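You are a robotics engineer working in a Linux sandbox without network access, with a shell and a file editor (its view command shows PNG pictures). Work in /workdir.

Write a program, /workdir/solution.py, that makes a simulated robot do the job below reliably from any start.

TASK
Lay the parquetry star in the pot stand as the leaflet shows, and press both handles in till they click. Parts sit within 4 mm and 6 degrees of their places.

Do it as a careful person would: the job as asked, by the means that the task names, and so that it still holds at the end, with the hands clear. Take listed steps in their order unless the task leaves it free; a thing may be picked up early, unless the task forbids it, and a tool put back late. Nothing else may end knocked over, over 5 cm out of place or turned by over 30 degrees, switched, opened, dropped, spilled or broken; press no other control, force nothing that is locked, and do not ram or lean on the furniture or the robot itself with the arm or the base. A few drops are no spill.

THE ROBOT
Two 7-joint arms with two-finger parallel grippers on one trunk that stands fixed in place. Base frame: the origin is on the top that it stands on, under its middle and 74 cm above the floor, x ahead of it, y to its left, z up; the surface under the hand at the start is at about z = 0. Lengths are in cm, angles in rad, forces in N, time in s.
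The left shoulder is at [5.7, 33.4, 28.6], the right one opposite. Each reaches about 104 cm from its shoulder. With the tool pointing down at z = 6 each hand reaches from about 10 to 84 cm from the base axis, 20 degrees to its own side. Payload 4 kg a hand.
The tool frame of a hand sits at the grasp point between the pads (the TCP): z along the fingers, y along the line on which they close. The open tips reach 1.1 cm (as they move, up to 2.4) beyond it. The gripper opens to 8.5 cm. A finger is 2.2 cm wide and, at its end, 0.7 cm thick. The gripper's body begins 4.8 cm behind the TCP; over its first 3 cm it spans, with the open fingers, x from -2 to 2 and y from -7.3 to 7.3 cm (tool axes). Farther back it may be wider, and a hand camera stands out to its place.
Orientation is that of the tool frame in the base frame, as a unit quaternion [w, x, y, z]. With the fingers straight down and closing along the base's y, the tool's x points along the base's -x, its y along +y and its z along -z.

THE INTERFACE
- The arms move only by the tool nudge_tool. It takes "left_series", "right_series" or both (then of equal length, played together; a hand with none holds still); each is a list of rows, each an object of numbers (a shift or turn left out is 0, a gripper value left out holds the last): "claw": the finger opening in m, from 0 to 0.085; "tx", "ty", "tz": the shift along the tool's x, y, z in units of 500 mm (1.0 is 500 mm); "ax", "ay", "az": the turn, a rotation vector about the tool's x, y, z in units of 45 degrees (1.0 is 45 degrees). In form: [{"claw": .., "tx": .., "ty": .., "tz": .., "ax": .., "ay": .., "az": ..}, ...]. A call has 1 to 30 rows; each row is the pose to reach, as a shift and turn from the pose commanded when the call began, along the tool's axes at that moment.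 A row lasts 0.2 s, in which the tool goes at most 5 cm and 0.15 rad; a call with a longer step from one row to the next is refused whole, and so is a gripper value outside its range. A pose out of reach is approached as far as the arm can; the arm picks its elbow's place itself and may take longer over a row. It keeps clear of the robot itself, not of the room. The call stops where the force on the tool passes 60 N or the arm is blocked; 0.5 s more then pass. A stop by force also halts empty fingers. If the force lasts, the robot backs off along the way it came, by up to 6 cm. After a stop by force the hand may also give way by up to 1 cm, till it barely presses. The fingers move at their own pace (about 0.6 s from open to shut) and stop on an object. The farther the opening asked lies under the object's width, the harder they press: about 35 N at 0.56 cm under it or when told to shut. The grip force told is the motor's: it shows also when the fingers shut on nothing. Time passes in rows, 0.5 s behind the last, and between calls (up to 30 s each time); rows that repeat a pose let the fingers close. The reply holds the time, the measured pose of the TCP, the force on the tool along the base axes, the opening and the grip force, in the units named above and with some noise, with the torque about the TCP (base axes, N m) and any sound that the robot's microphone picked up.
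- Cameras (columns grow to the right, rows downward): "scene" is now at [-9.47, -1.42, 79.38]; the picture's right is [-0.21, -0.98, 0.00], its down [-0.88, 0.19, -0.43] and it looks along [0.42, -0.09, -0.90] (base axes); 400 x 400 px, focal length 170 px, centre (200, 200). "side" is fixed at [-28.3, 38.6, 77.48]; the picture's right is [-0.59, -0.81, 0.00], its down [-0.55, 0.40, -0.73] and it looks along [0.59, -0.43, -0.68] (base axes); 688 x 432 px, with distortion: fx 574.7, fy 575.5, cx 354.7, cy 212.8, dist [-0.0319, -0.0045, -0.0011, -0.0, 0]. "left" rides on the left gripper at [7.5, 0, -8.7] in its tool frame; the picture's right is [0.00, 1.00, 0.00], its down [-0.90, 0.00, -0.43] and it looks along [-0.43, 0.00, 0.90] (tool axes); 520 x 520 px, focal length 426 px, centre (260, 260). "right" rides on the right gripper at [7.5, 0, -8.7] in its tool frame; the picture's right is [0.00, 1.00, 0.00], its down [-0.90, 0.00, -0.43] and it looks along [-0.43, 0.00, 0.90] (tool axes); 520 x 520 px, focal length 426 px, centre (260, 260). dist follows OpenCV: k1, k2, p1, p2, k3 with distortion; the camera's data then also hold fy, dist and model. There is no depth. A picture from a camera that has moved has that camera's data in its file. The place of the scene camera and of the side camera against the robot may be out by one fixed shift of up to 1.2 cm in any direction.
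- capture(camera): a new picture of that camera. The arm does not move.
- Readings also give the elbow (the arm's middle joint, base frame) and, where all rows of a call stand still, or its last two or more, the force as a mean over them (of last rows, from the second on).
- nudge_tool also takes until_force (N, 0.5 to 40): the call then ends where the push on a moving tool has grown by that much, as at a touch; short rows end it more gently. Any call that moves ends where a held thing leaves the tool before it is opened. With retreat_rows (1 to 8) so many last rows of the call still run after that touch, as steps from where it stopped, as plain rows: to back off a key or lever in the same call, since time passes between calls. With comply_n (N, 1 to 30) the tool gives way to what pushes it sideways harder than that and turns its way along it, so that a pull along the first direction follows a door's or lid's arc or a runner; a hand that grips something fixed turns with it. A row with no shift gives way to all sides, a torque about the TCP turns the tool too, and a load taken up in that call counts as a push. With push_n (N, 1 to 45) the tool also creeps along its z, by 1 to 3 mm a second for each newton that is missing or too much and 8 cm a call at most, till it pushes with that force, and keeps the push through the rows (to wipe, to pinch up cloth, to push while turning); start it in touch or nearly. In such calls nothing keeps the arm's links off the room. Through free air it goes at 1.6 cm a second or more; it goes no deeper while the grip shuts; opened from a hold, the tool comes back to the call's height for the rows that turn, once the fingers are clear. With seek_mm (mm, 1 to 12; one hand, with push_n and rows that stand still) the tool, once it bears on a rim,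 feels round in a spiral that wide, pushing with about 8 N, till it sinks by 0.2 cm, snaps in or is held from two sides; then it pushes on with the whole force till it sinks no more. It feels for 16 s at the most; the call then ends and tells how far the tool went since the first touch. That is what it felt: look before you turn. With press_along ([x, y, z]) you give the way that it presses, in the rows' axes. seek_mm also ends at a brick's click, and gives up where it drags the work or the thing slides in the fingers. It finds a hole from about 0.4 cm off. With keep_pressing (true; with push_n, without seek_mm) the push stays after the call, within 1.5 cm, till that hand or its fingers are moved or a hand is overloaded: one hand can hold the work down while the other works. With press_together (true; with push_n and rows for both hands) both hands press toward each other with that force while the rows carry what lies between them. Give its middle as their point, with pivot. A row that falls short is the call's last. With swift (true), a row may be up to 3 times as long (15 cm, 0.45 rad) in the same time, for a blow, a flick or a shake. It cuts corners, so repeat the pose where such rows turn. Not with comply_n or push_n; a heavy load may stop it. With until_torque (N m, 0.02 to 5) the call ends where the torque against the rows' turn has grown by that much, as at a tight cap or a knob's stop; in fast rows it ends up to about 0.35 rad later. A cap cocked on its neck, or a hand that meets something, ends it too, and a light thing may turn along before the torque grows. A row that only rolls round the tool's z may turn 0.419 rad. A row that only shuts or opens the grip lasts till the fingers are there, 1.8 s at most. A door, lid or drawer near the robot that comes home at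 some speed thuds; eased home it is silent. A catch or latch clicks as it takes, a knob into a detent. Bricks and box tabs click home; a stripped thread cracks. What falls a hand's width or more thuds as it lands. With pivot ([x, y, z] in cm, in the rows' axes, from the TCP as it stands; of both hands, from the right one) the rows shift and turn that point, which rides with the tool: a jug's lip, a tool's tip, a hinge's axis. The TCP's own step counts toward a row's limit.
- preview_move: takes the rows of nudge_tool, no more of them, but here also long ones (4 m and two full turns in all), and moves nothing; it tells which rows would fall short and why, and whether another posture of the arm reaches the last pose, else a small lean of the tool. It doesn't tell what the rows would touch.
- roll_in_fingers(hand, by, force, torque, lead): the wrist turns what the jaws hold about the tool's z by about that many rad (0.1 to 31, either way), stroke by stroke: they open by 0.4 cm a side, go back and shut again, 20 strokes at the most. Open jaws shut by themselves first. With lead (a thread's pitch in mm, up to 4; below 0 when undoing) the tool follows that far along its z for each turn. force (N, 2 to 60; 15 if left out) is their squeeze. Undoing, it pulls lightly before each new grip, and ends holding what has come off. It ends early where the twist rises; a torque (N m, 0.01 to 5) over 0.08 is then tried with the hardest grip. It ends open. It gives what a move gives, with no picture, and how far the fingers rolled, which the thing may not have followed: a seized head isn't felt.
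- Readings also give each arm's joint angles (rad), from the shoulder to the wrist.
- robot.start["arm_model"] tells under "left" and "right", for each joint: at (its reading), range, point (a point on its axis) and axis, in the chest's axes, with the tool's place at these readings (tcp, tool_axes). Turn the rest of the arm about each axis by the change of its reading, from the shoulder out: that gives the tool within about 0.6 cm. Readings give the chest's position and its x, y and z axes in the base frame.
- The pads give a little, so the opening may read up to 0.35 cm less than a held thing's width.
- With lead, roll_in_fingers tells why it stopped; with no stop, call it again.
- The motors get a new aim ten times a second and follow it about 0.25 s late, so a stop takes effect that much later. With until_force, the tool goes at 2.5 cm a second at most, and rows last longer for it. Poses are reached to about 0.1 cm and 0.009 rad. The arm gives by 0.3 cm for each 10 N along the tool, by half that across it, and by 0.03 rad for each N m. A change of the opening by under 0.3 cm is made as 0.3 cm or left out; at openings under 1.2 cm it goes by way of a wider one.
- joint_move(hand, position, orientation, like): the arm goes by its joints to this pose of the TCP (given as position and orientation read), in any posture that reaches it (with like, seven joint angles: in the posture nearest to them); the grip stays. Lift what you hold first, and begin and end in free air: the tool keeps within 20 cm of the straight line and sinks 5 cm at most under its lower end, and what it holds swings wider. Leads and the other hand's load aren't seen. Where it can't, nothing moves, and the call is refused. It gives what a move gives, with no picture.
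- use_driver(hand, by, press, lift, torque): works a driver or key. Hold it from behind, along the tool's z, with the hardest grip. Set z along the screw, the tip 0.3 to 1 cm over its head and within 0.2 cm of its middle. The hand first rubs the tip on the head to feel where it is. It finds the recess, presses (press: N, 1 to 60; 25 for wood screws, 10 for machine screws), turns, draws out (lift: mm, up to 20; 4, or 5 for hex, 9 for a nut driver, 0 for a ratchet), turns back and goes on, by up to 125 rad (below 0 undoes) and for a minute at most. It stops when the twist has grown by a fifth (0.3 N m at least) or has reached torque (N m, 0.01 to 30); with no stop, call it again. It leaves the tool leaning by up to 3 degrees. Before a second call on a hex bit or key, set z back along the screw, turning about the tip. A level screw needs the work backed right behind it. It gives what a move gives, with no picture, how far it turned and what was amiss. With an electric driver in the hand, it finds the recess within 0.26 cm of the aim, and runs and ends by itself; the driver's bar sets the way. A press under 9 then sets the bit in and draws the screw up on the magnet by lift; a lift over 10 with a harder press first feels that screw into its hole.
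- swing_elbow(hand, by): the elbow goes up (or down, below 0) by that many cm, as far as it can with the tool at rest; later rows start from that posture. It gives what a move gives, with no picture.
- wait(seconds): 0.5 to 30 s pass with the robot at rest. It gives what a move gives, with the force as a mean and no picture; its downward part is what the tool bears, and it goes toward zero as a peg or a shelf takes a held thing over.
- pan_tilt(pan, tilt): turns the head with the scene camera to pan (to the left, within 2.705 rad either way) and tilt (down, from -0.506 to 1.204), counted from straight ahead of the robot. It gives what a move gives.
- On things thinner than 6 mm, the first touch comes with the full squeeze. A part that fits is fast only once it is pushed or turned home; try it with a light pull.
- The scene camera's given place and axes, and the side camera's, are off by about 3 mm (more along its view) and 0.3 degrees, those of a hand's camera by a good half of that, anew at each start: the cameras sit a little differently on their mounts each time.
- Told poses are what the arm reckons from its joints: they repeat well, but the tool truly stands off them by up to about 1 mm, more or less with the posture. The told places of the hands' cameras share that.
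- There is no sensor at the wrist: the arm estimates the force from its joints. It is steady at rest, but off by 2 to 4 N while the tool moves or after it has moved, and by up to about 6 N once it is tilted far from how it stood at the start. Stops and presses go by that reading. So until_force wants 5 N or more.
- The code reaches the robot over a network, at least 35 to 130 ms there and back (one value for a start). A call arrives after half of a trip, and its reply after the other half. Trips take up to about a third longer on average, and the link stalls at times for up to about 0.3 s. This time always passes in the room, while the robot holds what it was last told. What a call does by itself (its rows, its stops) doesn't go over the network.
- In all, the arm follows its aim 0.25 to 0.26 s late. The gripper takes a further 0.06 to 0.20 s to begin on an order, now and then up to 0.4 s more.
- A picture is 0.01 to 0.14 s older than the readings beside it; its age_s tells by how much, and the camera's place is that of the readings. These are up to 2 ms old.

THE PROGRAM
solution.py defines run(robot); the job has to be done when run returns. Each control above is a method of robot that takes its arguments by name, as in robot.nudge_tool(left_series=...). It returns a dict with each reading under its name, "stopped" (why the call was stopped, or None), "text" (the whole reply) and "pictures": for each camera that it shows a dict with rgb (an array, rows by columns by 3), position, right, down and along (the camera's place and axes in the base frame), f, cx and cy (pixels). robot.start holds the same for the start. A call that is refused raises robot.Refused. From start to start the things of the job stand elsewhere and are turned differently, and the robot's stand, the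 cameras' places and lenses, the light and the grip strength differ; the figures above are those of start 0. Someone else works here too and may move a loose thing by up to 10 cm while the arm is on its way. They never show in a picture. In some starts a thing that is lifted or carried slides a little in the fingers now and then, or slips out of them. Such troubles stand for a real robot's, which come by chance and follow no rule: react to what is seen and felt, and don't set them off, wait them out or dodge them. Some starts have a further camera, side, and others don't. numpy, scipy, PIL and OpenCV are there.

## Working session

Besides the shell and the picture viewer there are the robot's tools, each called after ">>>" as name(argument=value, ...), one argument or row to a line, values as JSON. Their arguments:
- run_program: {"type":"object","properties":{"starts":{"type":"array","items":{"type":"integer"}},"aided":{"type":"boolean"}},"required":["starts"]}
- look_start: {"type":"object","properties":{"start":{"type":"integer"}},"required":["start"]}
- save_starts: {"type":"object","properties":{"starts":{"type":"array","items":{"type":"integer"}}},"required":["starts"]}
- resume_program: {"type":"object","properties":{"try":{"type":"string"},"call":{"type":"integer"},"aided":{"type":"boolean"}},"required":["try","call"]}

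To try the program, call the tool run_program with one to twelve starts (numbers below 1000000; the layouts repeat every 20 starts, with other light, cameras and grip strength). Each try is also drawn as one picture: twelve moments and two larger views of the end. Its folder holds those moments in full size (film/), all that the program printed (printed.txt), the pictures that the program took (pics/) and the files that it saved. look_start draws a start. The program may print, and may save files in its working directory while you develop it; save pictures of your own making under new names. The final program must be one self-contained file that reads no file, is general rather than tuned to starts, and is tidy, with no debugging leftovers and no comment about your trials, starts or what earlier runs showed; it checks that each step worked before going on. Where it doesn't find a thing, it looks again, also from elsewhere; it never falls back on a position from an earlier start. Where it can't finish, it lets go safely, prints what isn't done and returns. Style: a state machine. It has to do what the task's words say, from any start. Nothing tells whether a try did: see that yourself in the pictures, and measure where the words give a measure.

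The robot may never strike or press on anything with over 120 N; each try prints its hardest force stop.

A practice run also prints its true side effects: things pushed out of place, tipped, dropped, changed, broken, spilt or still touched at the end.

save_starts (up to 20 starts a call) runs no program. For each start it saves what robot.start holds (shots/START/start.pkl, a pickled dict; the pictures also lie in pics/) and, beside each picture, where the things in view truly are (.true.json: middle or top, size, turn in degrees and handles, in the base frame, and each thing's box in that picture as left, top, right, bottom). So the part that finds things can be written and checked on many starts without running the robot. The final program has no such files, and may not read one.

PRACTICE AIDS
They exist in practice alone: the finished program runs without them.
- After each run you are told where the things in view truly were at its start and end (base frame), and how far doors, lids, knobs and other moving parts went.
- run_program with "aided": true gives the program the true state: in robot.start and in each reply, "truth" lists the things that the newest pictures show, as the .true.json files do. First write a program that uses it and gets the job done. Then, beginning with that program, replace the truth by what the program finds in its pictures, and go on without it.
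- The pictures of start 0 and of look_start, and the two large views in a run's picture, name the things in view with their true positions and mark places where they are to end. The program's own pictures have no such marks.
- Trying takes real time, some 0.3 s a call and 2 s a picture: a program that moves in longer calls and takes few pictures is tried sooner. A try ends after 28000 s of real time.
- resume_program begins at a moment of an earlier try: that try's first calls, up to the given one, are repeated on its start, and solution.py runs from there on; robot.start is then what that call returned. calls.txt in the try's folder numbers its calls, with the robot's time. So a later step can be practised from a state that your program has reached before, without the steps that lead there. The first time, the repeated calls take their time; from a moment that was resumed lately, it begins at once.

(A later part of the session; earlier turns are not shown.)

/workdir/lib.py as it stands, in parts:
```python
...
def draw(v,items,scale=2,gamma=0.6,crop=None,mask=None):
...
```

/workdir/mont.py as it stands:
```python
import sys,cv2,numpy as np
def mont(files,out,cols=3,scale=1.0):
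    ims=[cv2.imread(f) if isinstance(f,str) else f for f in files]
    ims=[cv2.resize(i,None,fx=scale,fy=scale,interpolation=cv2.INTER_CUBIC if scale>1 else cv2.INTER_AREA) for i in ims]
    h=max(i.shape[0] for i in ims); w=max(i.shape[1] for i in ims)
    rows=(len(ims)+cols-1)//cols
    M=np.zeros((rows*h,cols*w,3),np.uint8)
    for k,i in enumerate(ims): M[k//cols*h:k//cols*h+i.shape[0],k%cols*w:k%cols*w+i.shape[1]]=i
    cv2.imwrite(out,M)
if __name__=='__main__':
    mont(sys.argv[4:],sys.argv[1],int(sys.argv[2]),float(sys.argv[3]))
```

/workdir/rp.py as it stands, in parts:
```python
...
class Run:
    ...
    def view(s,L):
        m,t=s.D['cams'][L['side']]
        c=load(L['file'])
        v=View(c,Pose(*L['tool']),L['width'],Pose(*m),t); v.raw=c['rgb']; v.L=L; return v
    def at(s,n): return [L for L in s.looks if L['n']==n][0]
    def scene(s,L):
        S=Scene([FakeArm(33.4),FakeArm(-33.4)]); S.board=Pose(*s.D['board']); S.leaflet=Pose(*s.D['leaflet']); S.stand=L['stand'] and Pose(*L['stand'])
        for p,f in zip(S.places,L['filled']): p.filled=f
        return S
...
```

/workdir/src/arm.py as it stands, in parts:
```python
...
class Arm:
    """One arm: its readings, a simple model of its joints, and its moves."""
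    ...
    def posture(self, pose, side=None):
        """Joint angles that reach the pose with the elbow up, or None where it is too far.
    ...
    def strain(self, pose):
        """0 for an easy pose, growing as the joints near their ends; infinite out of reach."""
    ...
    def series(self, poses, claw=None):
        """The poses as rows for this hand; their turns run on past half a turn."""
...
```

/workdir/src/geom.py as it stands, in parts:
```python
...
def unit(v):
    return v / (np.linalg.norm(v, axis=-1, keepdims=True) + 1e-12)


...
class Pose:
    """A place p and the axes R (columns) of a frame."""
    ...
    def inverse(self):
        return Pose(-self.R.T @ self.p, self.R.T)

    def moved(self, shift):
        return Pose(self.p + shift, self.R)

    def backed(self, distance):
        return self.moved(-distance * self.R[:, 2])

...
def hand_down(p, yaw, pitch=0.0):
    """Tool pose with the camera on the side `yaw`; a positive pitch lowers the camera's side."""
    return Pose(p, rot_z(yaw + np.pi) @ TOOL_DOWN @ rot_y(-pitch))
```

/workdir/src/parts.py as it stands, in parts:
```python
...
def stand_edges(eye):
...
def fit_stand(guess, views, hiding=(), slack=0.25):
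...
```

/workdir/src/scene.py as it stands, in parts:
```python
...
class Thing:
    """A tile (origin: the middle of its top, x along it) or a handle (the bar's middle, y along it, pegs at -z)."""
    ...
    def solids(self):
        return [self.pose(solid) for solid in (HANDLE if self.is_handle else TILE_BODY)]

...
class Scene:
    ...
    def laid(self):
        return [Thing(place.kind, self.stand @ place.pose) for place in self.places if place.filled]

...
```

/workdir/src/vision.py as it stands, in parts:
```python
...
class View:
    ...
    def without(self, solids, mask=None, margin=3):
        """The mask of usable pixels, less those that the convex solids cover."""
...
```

View /workdir/v/a.png

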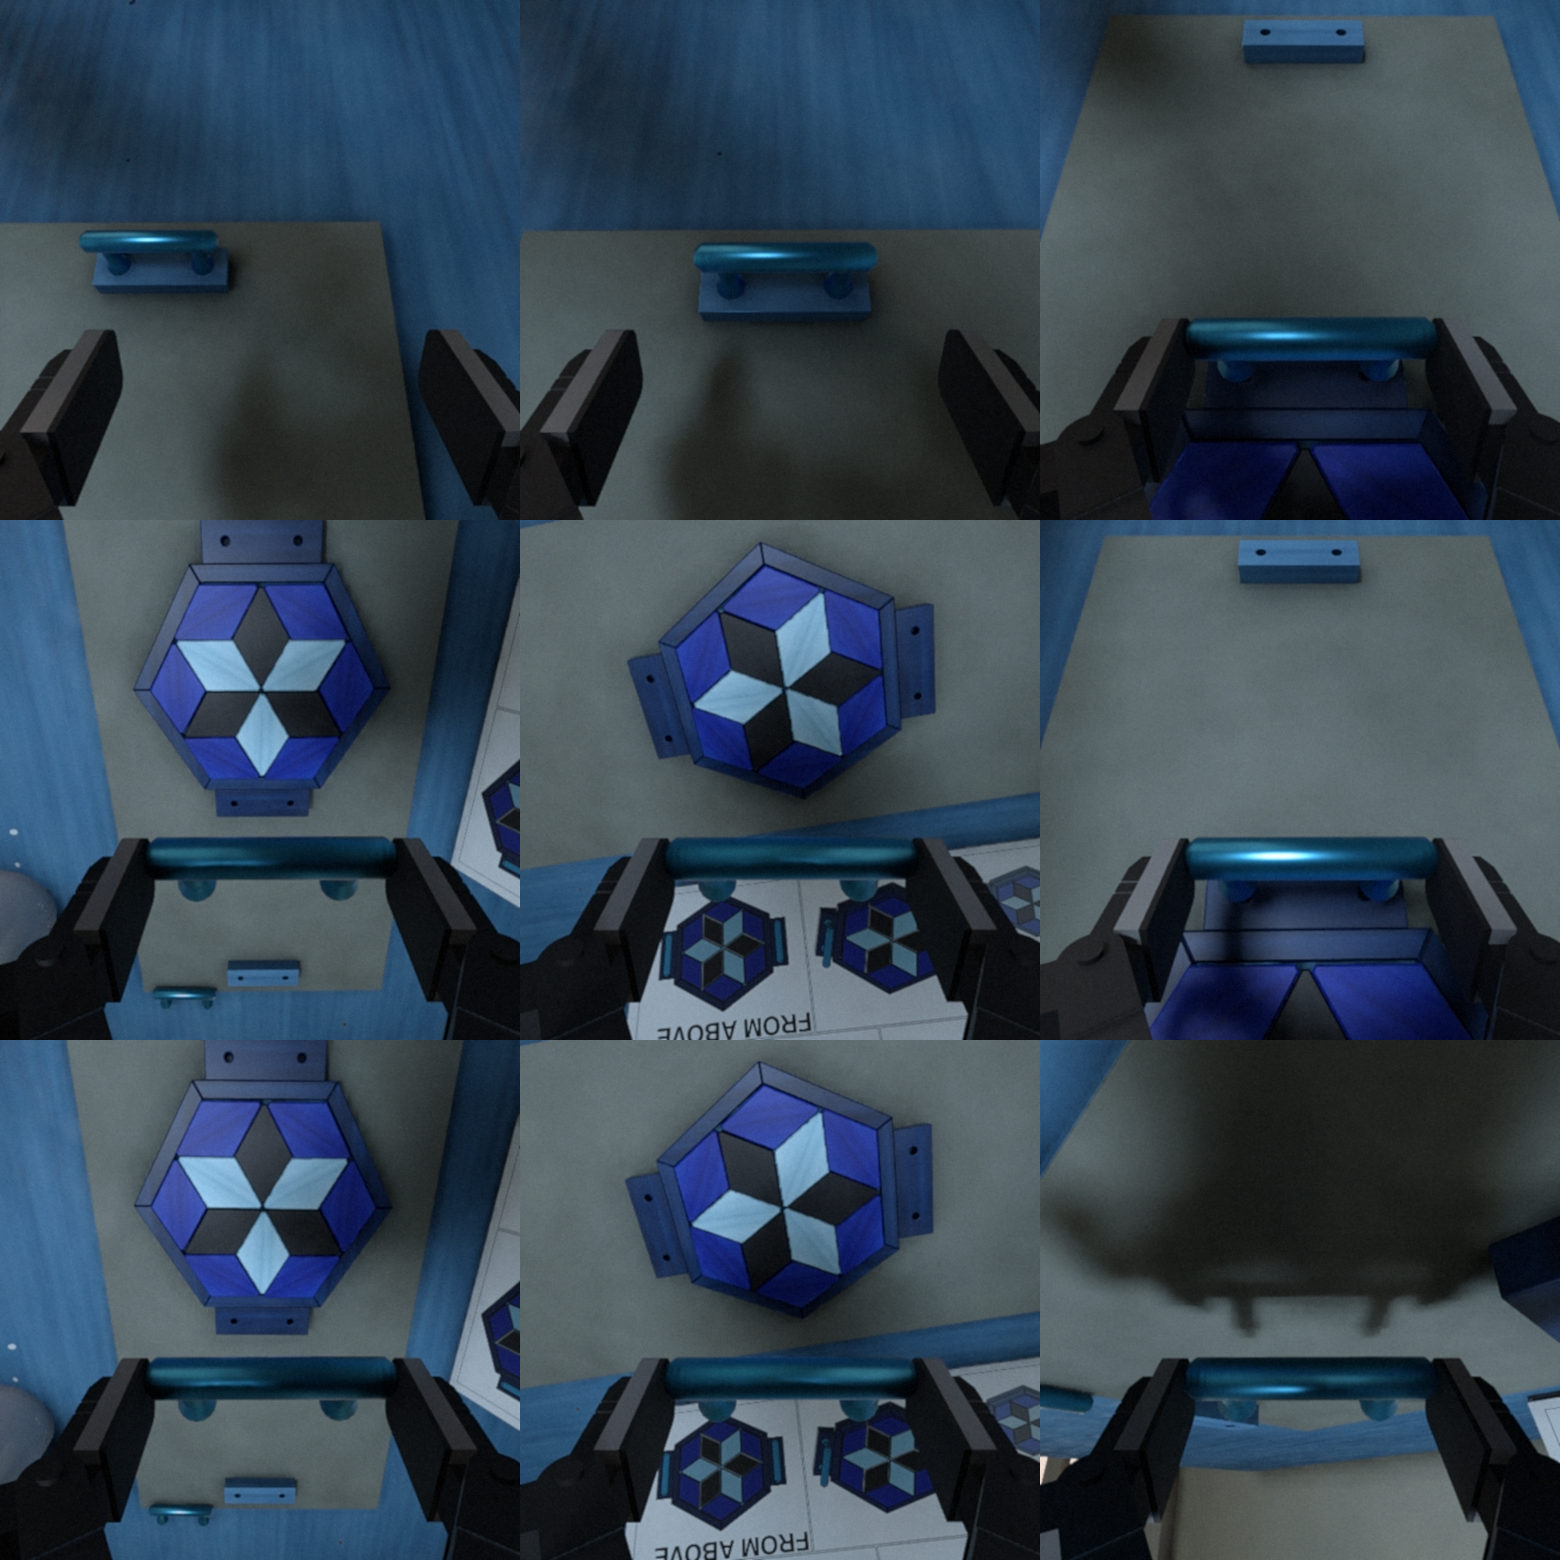

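```bash
cd /workdir && sed -n 1,110p src/parts.py; grep -n "def fit_model" -A75 src/vision.py
```

```text
# ---------------------------------------------------------------- the things of the job

def rectangle(x0, x1, y0, y1):
    return np.array([(x0, y0), (x1, y0), (x1, y1), (x0, y1)], float)


def polygon(radius, corners):
    return np.array([radius * heading(2 * np.pi * k / corners)[:2] for k in range(corners)])


def prism(outline, bottom, top=0.0):
    return np.vstack([ring(outline, z)[:, 0] for z in (bottom, top)])


def rod(*rings):
    """Points on circles about the z axis, each given by its height and radius."""
    return np.vstack([ring(polygon(radius, 14), z)[:, 0] for z, radius in rings])


TABLE = Grid((4, -76), (70, 78), 0.4)
BOARD, BOARD_TOP = rectangle(-13.5, 13.5, -35, 35), 0.9
HOLDERS, HOLDER_TOP = [rectangle(-4, 4, y - 1.25, y + 1.25) for y in (-31.2, 31.2)], 2.3
LEAFLET = np.array([(x, y, z) for x, z in ((0, 0), (19.3, 0), (19.3, 26.5)) for y in (-21, 21)])

STAND_TOP, STAND_DEPTH, STAND_HEIGHT = 2.6, 0.68, 1.7
RIM_INSIDE, RIM_OUTSIDE = polygon(8.44, 6), polygon(9.78, 6)
TABS = [s * rectangle(-3.98, 3.98, 8.47, 11.15) for s in (1, -1)]
HOLE_LINE, PEG_SPACING = 9.81, 4.8

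TILE, TILE_WIDTH, TILE_THICKNESS = polygon(1, 4) * [3.52, 2.03], 3.55, 1.3
TILE_BODY, TILE_FLIP = [prism(TILE, -TILE_THICKNESS)], Pose(-TILE_THICKNESS * UP, rot_x(np.pi))

BAR_LENGTH, BAR_WIDTH, COLLAR, PEG_END = 7.0, 1.2, 2.9, 4.0
HANDLE = [rod((-3.5, 0.33), (-3.23, 0.6), (3.23, 0.6), (3.5, 0.33)) @ rot_x(np.pi / 2)]
HANDLE += [piece + (0, side * PEG_SPACING / 2, 0) for side in (-1, 1) for piece in (
    rod((0, 0.37), (-COLLAR, 0.37)), rod((-2.42, 0.37), (-2.68, 0.65), (-COLLAR, 0.65)),
    rod((-COLLAR, 0.23), (0.08 - PEG_END, 0.23), (-PEG_END, 0.15)))]


def finger_edges(width):
    tip, edges = finger_reach(width), []
    for s in (-1, 1):
        inner, rubber, outer = s * (width / 2 + np.array([0, 0.142, 0.654]))
        edges += [[(1.1, outer, tip - 3.5), (1.1, outer, tip - 0.45)],
                  [(1.1, rubber, tip - 3.5), (1.1, rubber, tip - 0.45)],
                  [(1.1, rubber + 0.06 * s, tip - 3.75), (1.1, outer - 0.04 * s, tip - 3.75)],
                  [(-1.1, inner, tip - 3.55), (-1.1, inner, tip - 0.6)],
                  [(0.6, inner, tip), (-0.5, inner, tip)]]
    return np.array(edges)


def camera_mount(views):
    """How a hand camera sits off its told place, from the fingers in the mean of its pictures."""
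    view = copy.copy(views[0])
    view.rgb, view.free = np.mean([v.rgb for v in views], axis=0), view.whole
    told = Pose(view.camera.p, view.tool.R)
    edges = (told.inverse() @ view.tool)(finger_edges(view.width))
    fit = fit_model(told, [view], lambda eye: edges, [0.17] * 3 + [0.002] * 3, told.R, (20, 6, 3))
    return view.tool.inverse() @ told @ fit.pose.inverse() @ view.tool, fit.match


def board_tint(views):
    """A camera's colour for the grey board, which is the cooler of the two colours near the robot."""
    tops = [TABLE.from_above(view, BOARD_TOP) for view in views]
    log = np.log(np.vstack([rgb[seen & (TABLE.xy[..., 0] < 40)] for rgb, seen in tops]) + 4)
    warm = np.clip((log[:, 0] - log[:, 2] + 1) * 80, 0, 255).astype(np.uint8)
    cool = warm < np.median(warm[warm >= np.percentile(warm, 50)]) - 30
    return np.median(log[cool], axis=0)


def warmth(tones):
    """1 on wood, 0 on the grey board and on paper."""
    return np.clip((tones[..., 1] + tones[..., 2] - 0.15) / 0.25, 0, 1)


def find_board(views):
    score, yaw = TABLE.search(TABLE.mosaic(views, BOARD_TOP, lambda t: 0.5 - warmth(t)), [BOARD],
                              BOARD + 2 * np.sign(BOARD), rad(np.arange(-20, 21, 2)))
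    for guess in TABLE.peaks(score, yaw, BOARD_TOP, 0.3, 30)[:1]:
        fit = fit_model(guess, views, lambda eye: ring(BOARD, 0.0), [0.5, 0.5, 0, 0, 0, 0.02])
        if fit.match > 0.6:
            return fit.pose
    return None


def find_leaflet(views, board):
    """The middle of the leaflet's lower edge, with x pointing to its back."""
    paper = TABLE.mosaic(views, 0.0, lambda t: (t[..., 0] > -0.3) * (1 - warmth(t)))
    paper[TABLE.cover(board(ring(BOARD + 0.5 * np.sign(BOARD), 0.0)[:, 0]))] = 0
    score, yaw = TABLE.search(paper, [rectangle(0, 2.4, -21, 21)], rectangle(-2.4, 2.4, -24, 24),
                              board.yaw + rad(np.arange(-30, 31, 1.5)))
    edges = LEAFLET[[(0, 1), (0, 4), (1, 5)],]
    for guess in TABLE.peaks(score, yaw, 0.0, 0.35, 30)[:1]:
        return fit_model(guess, views, lambda eye: edges, [0.4, 0.7, 0, 0, 0, 0.02]).pose
    return None


def stand_edges(eye):
    outer = prism_edges(RIM_OUTSIDE, -STAND_HEIGHT, 0.03, eye)
    edges = [trimmed(outer[np.abs(outer[:, 0, 1] - outer[:, 1, 1]) > 1], 0.3),
             trimmed(prism_edges(RIM_INSIDE[::-1], -STAND_DEPTH, 0.03, eye), 0.3)]
    for tab in TABS:
        sides = prism_edges(tab, -STAND_HEIGHT, 0.03, eye)
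        edges.append(trimmed(sides[np.abs(sides[:, :, 1]).mean(axis=1) > 9], 0.15))
    edges += [ring(polygon(0.32, 6) + (x * PEG_SPACING / 2, y * HOLE_LINE), 0.0) for x in (-1, 1) for y in (-1, 1)]
    return np.vstack(edges)


223:def fit_model(guess, views, edges, sigma, axes=np.eye(3), reaches=(12, 5, 4), hiding=(), sharp=0.8):
224-    """fit_pose for a model given as edges(eye), in views in which some solids may hide it."""
225-    masks = [view.without(hiding) for view in views]
226-    return fit_pose(guess, lambda pose, reach: [Edges(view, pose, edges(pose.inverse()(view.camera.p)), reach, mask)
227-                                                for view, mask in zip(views, masks)], sigma, axes, reaches, sharp)
228-
229-
230-class Grid:
231-    """Square cells over a part of the table; rows run along x, columns along y."""
232-
233-    def __init__(self, low, high, cell):
234-        self.low, self.cell = np.array(low[:2], float), cell
235-        self.xy = np.stack(np.meshgrid(np.arange(low[0], high[0], cell), np.arange(low[1], high[1], cell),
236-                                       indexing="ij"), axis=-1)
237-        self.shape = self.xy.shape[:2]
238-
239-    def index(self, points):
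240-        cells = np.round((np.asarray(points)[..., :2] - self.low) / self.cell).astype(int)
241-        return np.clip(cells[..., 0], 0, self.shape[0] - 1), np.clip(cells[..., 1], 0, self.shape[1] - 1)
242-
243-    def cover(self, outline):
244-        """Which cells lie inside the outline."""
245-        corners = (np.asarray(outline)[:, 1::-1] - self.low[::-1]) / self.cell
246-        return cv2.fillPoly(np.zeros(self.shape, np.uint8), [np.round(corners * 16).astype(np.int32)], 1, shift=4) > 0
247-
248-    def from_above(self, view, z):
249-        """The view's colours on the level z, and which cells it sees."""
250-        uv = view.project(np.dstack([self.xy, np.full(self.shape, z)]))
251-        return view.sample(view.rgb, uv), view.sees(uv)
252-
253-    def mosaic(self, views, z, measure):
254-        """The mean over the views of measure(tones); 0 where none sees."""
255-        total, count = np.zeros(self.shape), np.zeros(self.shape)
256-        for view in views:
257-            rgb, seen = self.from_above(view, z)
258-            total += seen * measure(view.tones(rgb))
259-            count += seen
260-        return (total / np.maximum(count, 1)).astype(np.float32)
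261-
262-    def search(self, image, inside, around, yaws):
263-        """For each cell the best contrast between the outlines `inside` and what else `around` covers, and its yaw."""
264-        half = self.cell * np.ceil(np.linalg.norm(around, axis=1).max() / self.cell)
265-        patch = Grid((-half, -half), (half + self.cell / 2,) * 2, self.cell)
266-        scores = []
267-        for yaw in yaws:
268-            R = rot_z(yaw)[:2, :2]
269-            core = np.any([patch.cover(outline @ R.T) for outline in inside], axis=0)
270-            rest = patch.cover(around @ R.T) & ~core
271-            kernel = (core / core.sum() - rest / rest.sum()).astype(np.float32)
272-            scores.append(cv2.filter2D(image, -1, kernel, borderType=cv2.BORDER_CONSTANT))
273-        return np.max(scores, axis=0), np.asarray(yaws)[np.argmax(scores, axis=0)]
274-
275-    def peaks(self, score, yaw, z, floor, apart):
276-        """Poses at the score's local maxima over `floor`, the best first."""
277-        top = (score >= ndimage.maximum_filter(score, 2 * int(apart / self.cell) + 1)) & (score > floor)
278-        cells = sorted(zip(*np.nonzero(top)), key=lambda cell: -score[cell])
279-        return [Pose([*self.xy[cell], z], rot_z(yaw[cell])) for cell in cells]
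```

```bash
cd /workdir && grep -n "class Edges" -A48 src/vision.py; grep -n "def fit_pose" -A48 src/vision.py; cat lib.py | head -60; cat > w7.py <<'E'
from rp import *
R=Run('037_start554')
ims=[]
for n in (491,503):
    L=R.at(n); v=R.view(L); S=R.scene(L)
    t=Thing('handle',Pose(*L['pose']))
    hid=[*t.solids(), *(s for th in S.laid() for s in th.solids())]
    for slack in (.25,.1):
        f=fit_stand(S.stand,[v],hid,slack)
        print(n,slack,f.match,f.count,f.pose.p-S.stand.p,np.degrees(f.pose.yaw))
    eye=S.stand.inverse()(v.camera.p)
    ims.append(draw(v,[(S.stand(stand_edges(eye)),(0,255,0))],scale=1.5))
    m=v.without(hid); ims.append(cv2.resize(np.dstack([m*255]*3).astype(np.uint8),None,fx=1.5,fy=1.5))
mont(ims,'v/a.png',2)
E
python w7.py
```

```text
88:class Edges:
89-    """The steps that a picture shows near a model's edges, which are cut into short pieces."""
90-
91-    POINTS, PEAKS = 10, 5
92-
93-    def __init__(self, view, pose, segments, reach, mask=None, image=None, piece=22.0):
94-        """With an `image`, only steps count at which it falls from a segment's left to its right."""
95-        self.view = view
96-        ends = pose(segments)
97-        pixels = view.project(ends)
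98-        counts = np.clip(np.round(np.linalg.norm(pixels[:, 1] - pixels[:, 0], axis=1) / piece), 1, 20).astype(int)
99-        self.source = np.repeat(np.arange(len(ends)), counts)
100-        rank = np.concatenate([np.arange(n) for n in counts])
101-        t = (rank[:, None] + (np.arange(self.POINTS) + 0.5) / self.POINTS) / counts[self.source, None]
102-        a, b = ends[self.source, :1], ends[self.source, 1:]
103-        points = a + t[..., None] * (b - a)
104-        uv = view.project(points)
105-        along = unit(uv[:, -1] - uv[:, 0])
106-        normal = np.stack([-along[:, 1], along[:, 0]], axis=1)
107-        offsets = np.arange(-np.ceil(reach) - 2, np.ceil(reach) + 3)
108-        grid = uv[:, :, None] + offsets[:, None] * normal[:, None, None]
109-        seen = view.sees(grid, mask)
110-        values = view.sample(view.rgb if image is None else image[..., None], grid)
111-        both = seen[:, :, 2:] & seen[:, :, :-2]
112-        number = both.sum(axis=1)
113-        share = both[..., None] / np.maximum(number, 1)[:, None, :, None]
114-        slope = ((values[:, :, 2:] - values[:, :, :-2]) / 2 * share).sum(axis=1)
115-        if image is None:
116-            size = np.linalg.norm(slope, axis=-1) / np.sqrt(3)
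117-            contrast = size / ((values[:, :, 1:-1] * share).sum(axis=1).mean(axis=-1) + 20)
118-        else:
119-            size = contrast = np.maximum(0, -slope[..., 0])
120-        good = number >= 0.6 * self.POINTS
121-        left, mid, right = size[:, :-2], size[:, 1:-1], size[:, 2:]
122-        peak = (mid > left) & (mid >= right) & good[:, :-2] & good[:, 1:-1] & good[:, 2:]
123-        place = offsets[2:-2] + 0.5 * (left - right) / np.minimum(left - 2 * mid + right, -1e-9)
124-        weight = peak * contrast[:, 1:-1] ** 2 / (contrast[:, 1:-1] ** 2 + 0.025 ** 2)
125-        weight *= 0.7 + 0.3 * size[:, 1:-1] / ((size * good).max(axis=1, keepdims=True) + 1e-9)
126-        best = np.argsort(-weight, axis=1)[:, :self.PEAKS]
127-        keep = good[:, good.shape[1] // 2]
128-        self.place = np.take_along_axis(np.where(peak, place, 0), best, axis=1)[keep]
129-        self.weight = np.take_along_axis(weight, best, axis=1)[keep]
130-        self.point, self.normal, self.source = points.mean(axis=1)[keep], normal[keep], self.source[keep]
131-        self.shown = float(keep.mean())
132-
133-    def gains(self, origin, axes):
134-        """Pixels that each piece moves across itself for a shift along, and a turn about, the axes."""
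135-        motions = [np.broadcast_to(a, self.point.shape) for a in axes.T]
136-        motions += [np.cross(a, self.point - origin) for a in axes.T]
157:def fit_pose(guess, find_edges, sigma, axes=np.eye(3), reaches=(12, 5, 4), sharp=0.8):
158-    """Moves a model until its edges lie on those in the pictures.
159-
160-    find_edges(pose, reach) gives a list of Edges; sigma tells how far the guess may be out, as
161-    shifts along and turns about the axes (0 holds it); reaches are the search widths in pixels,
162-    and sharp is how well an edge is expected to fit.
163-    """
164-    sigma = np.asarray(sigma, float)
165-    random = np.random.default_rng(0)
166-    moved, pose = np.zeros(6), guess
167-    for reach in reaches:
168-        found = find_edges(pose, reach)
169-        if sum(len(e.point) for e in found) < 4:
170-            return Fit(guess)
171-        gain = np.hstack([np.vstack([e.gains(pose.p, axes) for e in found]) * sigma, view_slips(found)])
172-        place, weight = np.vstack([e.place for e in found]), np.vstack([e.weight for e in found])
173-        size = gain.shape[1]
174-        state = np.pad(moved, (0, size - 6))
175-        tries = random.normal(size=(48, size)) * np.minimum(1, 0.45 * reach / (np.abs(gain).max(axis=0) + 1e-9))
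176-        tries[0] = 0
177-        for blur in np.geomspace(max(sharp, reach / 5), max(sharp, reach / 12), 8):
178-            miss = place - (tries @ gain.T)[..., None]
179-            likely = weight * np.exp(-0.5 * (miss / blur) ** 2)
180-            share = likely / (likely.sum(axis=2, keepdims=True) + 0.12) / blur ** 2
181-            curvature = (share.sum(axis=2)[:, None] * gain.T) @ gain + np.eye(size)
182-            pull = (share * miss).sum(axis=2) @ gain - (state + tries)
183-            tries += np.linalg.solve(curvature, pull[..., None])[..., 0]
184-        miss = place - (tries @ gain.T)[..., None]
185-        likely = (weight * np.exp(-0.5 * (miss / blur) ** 2)).max(axis=2)
186-        best = np.argmax(np.log(likely + 0.12).sum(axis=1) - 0.5 * np.sum((state + tries) ** 2, axis=1))
187-        moved += tries[best, :6]
188-        step = tries[best, :6] * sigma
189-        pose = Pose(pose.p + axes @ step[:3], turn(axes @ step[3:]) @ pose.R)
190-    match = (weight * (np.abs(miss[best]) < 2 * sharp)).max(axis=1).mean()
191-    return Fit(pose, float(match), float(np.mean([e.shown for e in found])), len(place))
192-
193-
194-def ring(points, z=None):
195-    """The sides of a closed outline as segments."""
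196-    points = np.asarray(points, float)
197-    if z is not None:
198-        points = np.column_stack([points, np.full(len(points), z)])
199-    return np.stack([points, np.roll(points, -1, axis=0)], axis=1)
200-
201-
202-def trimmed(segments, cut):
203-    way = unit(segments[:, 1] - segments[:, 0])
204-    return np.stack([segments[:, 0] + cut * way, segments[:, 1] - cut * way], axis=1)
205-
import json,glob,pickle,os
for _f in ('geom','arm','vision','parts','scene','plan'):
    if os.path.exists(f'/workdir/src/{_f}.py'): exec(open(f'/workdir/src/{_f}.py').read())
from dv import load,truth
from mont import mont
NOM=Pose([7.53,0,-8.77],np.array([[0,1,0],[-.9026,0,-.4305],[-.4305,0,.9026]]).T)
def mkview(path,width=8.52,mount=Pose([0,0,0]),tint=np.array([4.6,4.6,4.47]),tool=None):
    c=load(path); cam=Pose(c['position'],np.stack([c['right'],c['down'],c['along']],1))
    v=View(c,tool or cam@NOM.inverse(),width,mount,tint); v.raw=c['rgb']; return v
def startview(s,h):
    d=pickle.load(open(f'/workdir/shots/{s}/start.pkl','rb')); w,x,y,z=d[h+'_orientation']
    T=Pose(d[h+'_position'],Rotation.from_quat([x,y,z,w]).as_matrix())
    v=View(d['pictures'][h],T,d[h+'_width'],Pose([0,0,0]),np.array([4.6,4.6,4.47])); v.raw=d['pictures'][h]['rgb']; return v
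def draw(v,items,scale=2,gamma=0.6,crop=None,mask=None):
    im=(255*(v.raw/255.)**gamma).astype(np.uint8)[...,::-1].copy()
    if mask is not None: im[mask==0,0]=150
    im=cv2.resize(im,None,fx=scale,fy=scale,interpolation=cv2.INTER_CUBIC)
    for segs,col in items:
        for a,b in ((v.project(segs)+.5)*scale-.5):
            cv2.line(im,tuple((np.clip(a,-9e3,9e3)*16).astype(int).tolist()),tuple((np.clip(b,-9e3,9e3)*16).astype(int).tolist()),col,1,cv2.LINE_AA,4)
    if crop is not None:
        P,r=crop; u=(v.project(P)*scale).astype(int); im=np.pad(im,((r*4,r*4),(r*4,r*4),(0,0))); u=np.clip(u+r*4,r,im.shape[0]-r)
        im=im[u[1]-r:u[1]+r,u[0]-r:u[0]+r]
    return im
import warnings,time; warnings.simplefilter('ignore')
np.set_printoptions(precision=2,suppress=True,linewidth=170)
def survey_views(R):
    out=[]
    for h in('left','right'):
        F=sorted(glob.glob(R+f'/pics/*_{h}.png'))[1:]; V=[mkview(f) for f in F]
        m,q=camera_mount(V); t=board_tint(V); out+=[mkview(f,mount=m,tint=t) for f in F]
    return out
491 0.25 0.7750461041519879 7 [ 0.    0.09 -0.  ] 0.39699005691148903
491 0.1 0.8969660241867832 8 [-0.08  0.09 -0.03] -0.061353786009970976
503 0.25 0.5682162834710247 13 [ 0.08 -0.21  0.  ] 0.2771754656055797
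503 0.1 0.41476204853649257 10 [0.   0.02 0.11] 0.18683096078510963
```

View /workdir/v/a.png

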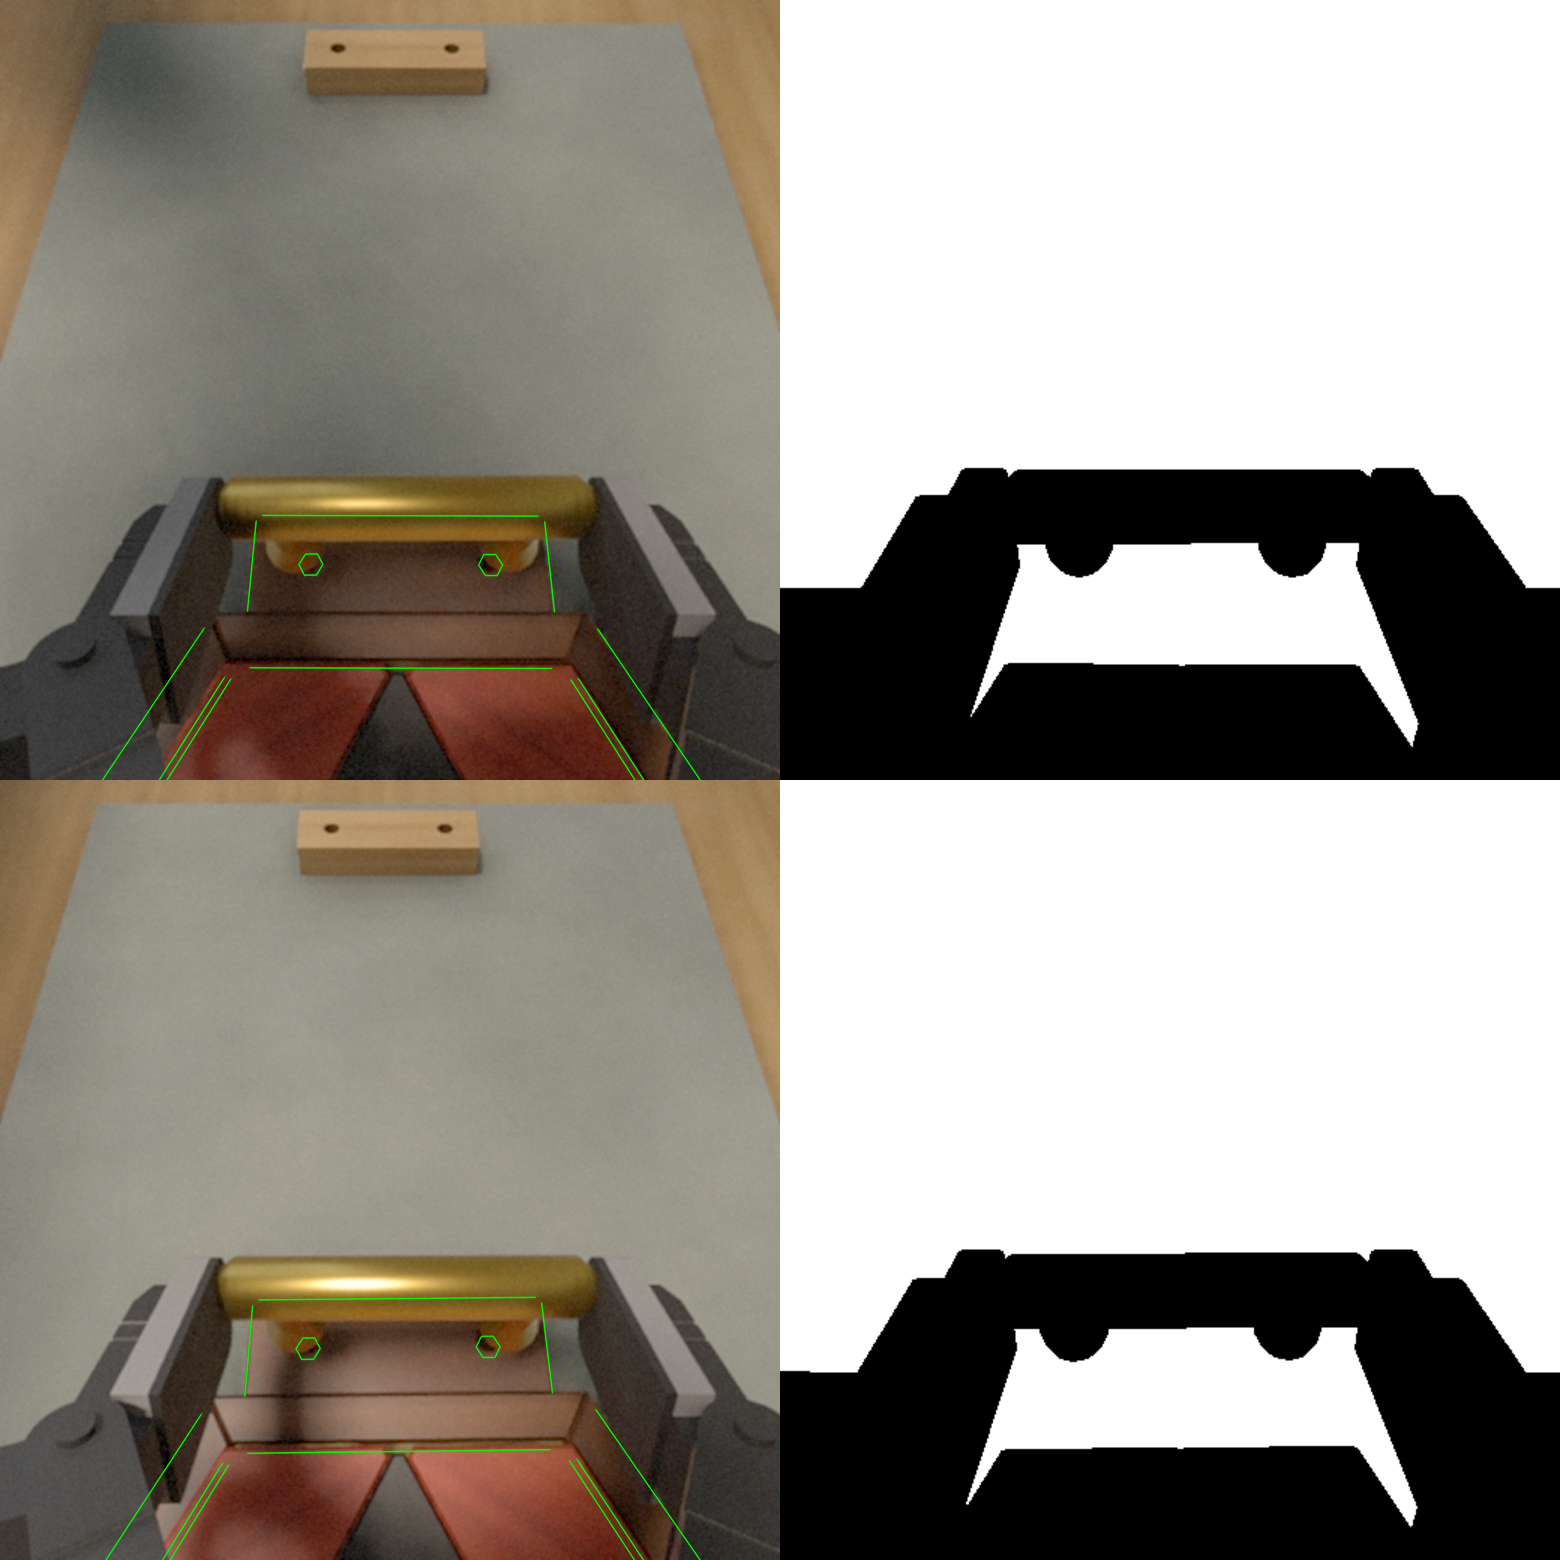

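```bash
cd /workdir && cat > w8.py <<'E'
from rp import *
import sys
for d in sorted(glob.glob('runs/03[3-7]_start*'))+sorted(glob.glob('runs/02[0-9]_start*')):
    if not os.path.exists(d+'/looks.pkl'): continue
    try: R=Run(os.path.basename(d))
    except Exception as e: continue
    out=[]
    for L in R.looks:
        if L['state']=='align' and L['kind']=='handle':
            v=R.view(L); S=R.scene(L); T=Pose(*L['tool']); t=Thing('handle',T@Pose(*L['hold']))
            hid=[*t.solids(), *(s for th in S.laid() for s in th.solids())]
            f=fit_stand(S.stand,[v],hid,.25)
            outward=T.R[:,2]@unit((t.pose.p-S.stand.p)*[1,1,0])>0
            out.append(f"{'OUT' if outward else 'in '} {np.degrees(np.pi-T.tilt):.0f} m{f.match:.2f} n{f.count} d{np.linalg.norm((f.pose.p-S.stand.p)[:2]):.2f}")
    print(os.path.basename(d),' | '.join(out))
E
python w8.py 2>&1 | head -60
```

```text
033_start5017 OUT 61 m0.93 n21 d0.10 | OUT 61 m0.93 n19 d0.07
033_start526 in  52 m0.92 n71 d0.07
033_start534 OUT 52 m0.96 n9 d0.10 | OUT 61 m0.98 n18 d0.05
033_start537 OUT 61 m0.90 n22 d0.03 | OUT 61 m0.94 n21 d0.13
033_start557 
035_start526 in  52 m0.91 n72 d0.05 | OUT 61 m0.89 n21 d0.03
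035_start546 
035_start554 
035_start557 
035_start566 in  61 m0.93 n74 d0.08 | OUT 61 m0.94 n24 d0.22
035_start577 OUT 61 m0.99 n18 d0.04 | OUT 61 m0.99 n18 d0.10
036_start557 OUT 61 m0.97 n18 d0.01 | OUT 61 m0.93 n22 d0.11
037_start546 in  61 m0.98 n73 d0.05 | OUT 61 m0.94 n23 d0.17
037_start554 OUT 52 m0.78 n7 d0.09 | OUT 52 m0.57 n13 d0.23
037_start600 OUT 61 m0.94 n23 d0.09 | in  70 m0.90 n58 d0.19
037_start601 OUT 52 m0.89 n12 d0.09 | OUT 61 m0.93 n23 d0.04
037_start602 OUT 52 m0.96 n14 d0.30 | OUT 53 m0.96 n12 d0.19 | OUT 61 m0.98 n18 d0.05 | OUT 61 m0.88 n21 d0.05
037_start603 OUT 52 m0.97 n14 d0.11 | OUT 61 m0.97 n20 d0.12
037_start604 OUT 52 m0.98 n14 d0.14 | OUT 61 m0.94 n20 d0.24
037_start605 OUT 61 m0.94 n23 d0.10 | in  70 m0.86 n55 d0.22
037_start607 in  70 m0.97 n75 d0.10 | OUT 61 m0.93 n21 d0.01
037_start608 OUT 52 m0.97 n9 d0.09 | OUT 52 m0.90 n13 d0.20
037_start609 OUT 52 m0.97 n8 d0.08 | OUT 61 m0.89 n22 d0.04
037_start610 OUT 61 m0.94 n22 d0.10 | OUT 52 m0.98 n14 d0.11
020_start219 OUT 61 m0.89 n21 d0.04 | OUT 61 m0.93 n23 d0.11
022_start301 
022_start302 OUT 52 m0.86 n10 d0.07 | OUT 61 m0.94 n22 d0.07
022_start306 in  61 m0.96 n72 d0.13 | OUT 52 m0.88 n12 d0.21
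022_start309 OUT 52 m0.82 n13 d0.06 | OUT 61 m0.94 n23 d0.05
022_start311 OUT 52 m0.96 n10 d0.06 | OUT 61 m0.98 n19 d0.14
022_start312 OUT 52 m0.74 n9 d0.08 | OUT 61 m0.98 n18 d0.06 | OUT 61 m0.93 n22 d0.05
022_start313 OUT 61 m0.88 n21 d0.07 | in  52 m0.93 n58 d0.10
022_start319 OUT 52 m0.82 n8 d0.07 | OUT 53 m0.90 n17 d0.12 | OUT 61 m0.88 n21 d0.09 | OUT 52 m0.96 n8 d0.08
023_start301 OUT 52 m0.71 n8 d0.05 | OUT 61 m0.88 n22 d0.01
023_start303 OUT 52 m0.96 n10 d0.21 | OUT 61 m0.44 n24 d0.44 | OUT 62 m0.93 n23 d0.07
023_start305 OUT 61 m0.89 n21 d0.10 | in  70 m0.97 n58 d0.16
023_start307 in  70 m0.98 n74 d0.15 | OUT 61 m0.89 n23 d0.10
023_start310 OUT 52 m0.97 n8 d0.08 | OUT 61 m0.84 n20 d0.04
023_start312 OUT 52 m0.77 n10 d0.10 | OUT 61 m0.92 n17 d0.08
025_start300 OUT 61 m0.98 n22 d0.10 | in  70 m0.94 n61 d0.22
025_start304 OUT 52 m0.96 n9 d0.04 | in  52 m0.86 n57 d0.15
025_start308 OUT 52 m0.89 n12 d0.03 | OUT 61 m0.98 n18 d0.09
025_start314 OUT 52 m0.94 n6 d0.11 | OUT 61 m0.94 n20 d0.06
025_start315 OUT 61 m0.93 n20 d0.04 | OUT 52 m0.87 n9 d0.22
025_start316 OUT 61 m0.98 n18 d0.14 | OUT 61 m0.88 n22 d0.18
025_start317 OUT 61 m0.85 n22 d0.01 | OUT 61 m0.89 n23 d0.12
025_start318 
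025_start326 in  61 m0.93 n73 d0.12 | OUT 61 m0.98 n19 d0.08
026_start318 in  70 m0.97 n73 d0.14 | in  52 m0.89 n60 d0.12
027_start401 OUT 52 m0.83 n12 d0.08 | OUT 53 m0.96 n9 d0.01 | OUT 61 m0.84 n21 d0.08
027_start402 OUT 61 m0.88 n20 d0.08 | OUT 52 m0.96 n9 d0.11
027_start405 OUT 61 m0.98 n18 d0.09 | in  70 m0.88 n57 d0.10
027_start406 in  61 m0.98 n71 d0.11 | OUT 61 m0.98 n17 d0.14
027_start409 OUT 52 m0.84 n11 d0.19 | OUT 61 m0.97 n21 d0.09
027_start411 OUT 52 m0.83 n7 d0.07 | OUT 61 m0.89 n22 d0.06
027_start412 OUT 52 m0.98 n14 d0.11 | OUT 61 m0.94 n24 d0.14
027_start413 OUT 61 m0.89 n20 d0.17 | in  52 m0.92 n58 d0.16
027_start418 in  70 m0.98 n72 d0.17 | in  52 m0.91 n58 d0.04
027_start419 OUT 61 m0.95 n24 d0.08 | OUT 52 m0.89 n14 d0.15
```

```bash
cd /workdir && cat build.sh; cat > src/probe.py <<'E'

def run(robot):
    np.set_printoptions(precision=2, suppress=True, linewidth=200)
    s = robot.start
    print({k: s[k] for k in s if 'elbow' in k or 'joint' in k or 'position' in k})
    arm = Arm(robot, 'left')
    print(arm.pose.p, arm.pose.R[:, 2], arm.pose.R[:, 0], 'wrist', arm.pose.backed(arm.hand).p, 'strain', arm.strain(arm.pose), arm.posture(arm.pose))
    for d in [(3,0,0),(-3,0,0),(0,3,0),(0,-3,0),(0,0,3),(0,0,.5),(0,0,-1),(3,3,3),(6,6,2),(0,0,0)]:
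        print(d, robot.preview_move(**arm.series([arm.aim.moved(np.array(d,float))]))['text'][:200])
    up = hand_down(arm.aim.p + [0,0,1], arm.aim.yaw)
    print('upright', robot.preview_move(**arm.series([up]))['text'][:200])
E
./build.sh probe.py
```

```text
#!/bin/sh
cd /workdir/src && cat geom.py arm.py vision.py parts.py scene.py plan.py job.py $1 > ../solution.py && cd .. && python -c "import solution"
```

>>> resume_program(
  try="037_start554",
  call=518,
  aided=true,
)

```text
start 554: the program ran to its end; ended at 768 s after 11 calls; force stops 0; side effects: none; picture: runs/038_start554/film.png
truly, at the start (base frame, cm): cream diamond middle [35.9, 27.1, 1.2], turned 73.0 degrees; black diamond middle [27.9, 8.0, 1.6], turned 101.0 degrees; cream diamond middle [23.2, -33.7, 1.6], turned -14.0 degrees; black diamond middle [32.0, -27.1, 1.6], turned 24.0 degrees; cream diamond middle [45.1, 6.2, 1.6], turned 90.0 degrees; black diamond middle [45.0, -35.4, 1.6], turned -11.0 degrees; red diamond middle [46.0, 14.4, 1.4], turned -89.0 degrees; red diamond middle [26.1, 16.4, 1.6], turned 13.0 degrees; red diamond middle [38.0, 14.6, 1.6], turned -164.0 degrees; red diamond middle [23.2, -26.5, 1.6], turned -14.0 degrees; red diamond middle [40.8, -26.5, 1.6], turned -8.0 degrees; red diamond middle [32.0, -34.3, 1.6], turned 24.0 degrees; bar handle middle [32.0, 21.2, 3.5], turned -90.0 degrees; bar handle middle [23.1, -46.1, 1.0], turned -91.0 degrees; parquetry leaflet middle [60.3, -7.0, 13.3], turned -91.0 degrees; pot stand middle [32.0, -10.0, 1.8], turned -90.0 degrees
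truly, at the end (base frame, cm): cream diamond middle [28.9, -8.2, 2.6], turned -30.0 degrees; black diamond middle [32.0, -6.3, 2.6], turned 90.0 degrees; cream diamond middle [32.0, -13.6, 2.6], turned -90.0 degrees; black diamond middle [28.9, -11.8, 2.6], turned 30.0 degrees; cream diamond middle [35.0, -8.2, 2.6], turned 30.0 degrees; black diamond middle [35.2, -11.8, 2.6], turned -30.0 degrees; red diamond middle [38.3, -9.9, 2.6], turned 90.0 degrees; red diamond middle [28.8, -4.6, 2.6], turned 30.0 degrees; red diamond middle [35.1, -4.6, 2.6], turned 150.0 degrees; red diamond middle [28.8, -15.4, 2.6], turned -30.0 degrees; red diamond middle [35.1, -15.5, 2.6], turned 31.0 degrees; red diamond middle [25.8, -9.9, 2.6], turned 90.0 degrees; bar handle middle [27.0, -27.1, 1.5], turned 134.0 degrees; bar handle middle [23.1, -46.1, 1.0], turned -91.0 degrees; pot stand middle [32.0, -10.0, 1.8], turned -90.0 degrees; parquetry project board middle [32.0, -10.0, 1.2], turned -90.0 degrees
{'left_position': [23.83, -23.86, 6.02], 'left_joint angles': [1.862, 0.848, 0.592, 1.909, -0.567, -0.03, 2.943], 'left_elbow': [-2.52, 2.28, 56.1], 'right_position': [14.68, -59.54, 32.01], 'right_joint angles': [0.094, -0.248, 1.112, 1.902, 0.225, 1.356, 0.433], 'right_elbow': [-3.59, -34.8, 69.48], "left joints allow a turn about the tool's z of": [0.0, -6.283], 'chest position': [0.0, 0.01, 28.58]}
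[ 23.83 -23.86   6.02] [ 0.44 -0.43 -0.79] [-0.55  0.56 -0.61] wrist [ 10.25 -10.6   30.46] strain 0.5403794912458937 [1.47 0.78 0.   1.89 1.72 0.41 0.83]
(3, 0, 0) every row is in reach
(-3, 0, 0) left hand would fall short: row 1 (row 1: the arm would meet the robot's body; short by 3.0 cm and 0.0 rad; another posture of the arm reaches the last pose)
(0, 3, 0) every row is in reach
(0, -3, 0) left hand would fall short: row 1 (row 1: the arm would meet the robot's body; short by 3.0 cm and 0.0 rad; another posture of the arm reaches the last pose)
(0, 0, 3) left hand would fall short: row 1 (row 1: the arm would meet the robot's body; short by 2.9 cm and 0.0 rad; another posture of the arm reaches the last pose)
(0, 0, 0.5) every row is in reach
(0, 0, -1) every row is in reach
(3, 3, 3) every row is in reach
(6, 6, 2) every row is in reach
(0, 0, 0) every row is in reach
upright every row is in reach
```

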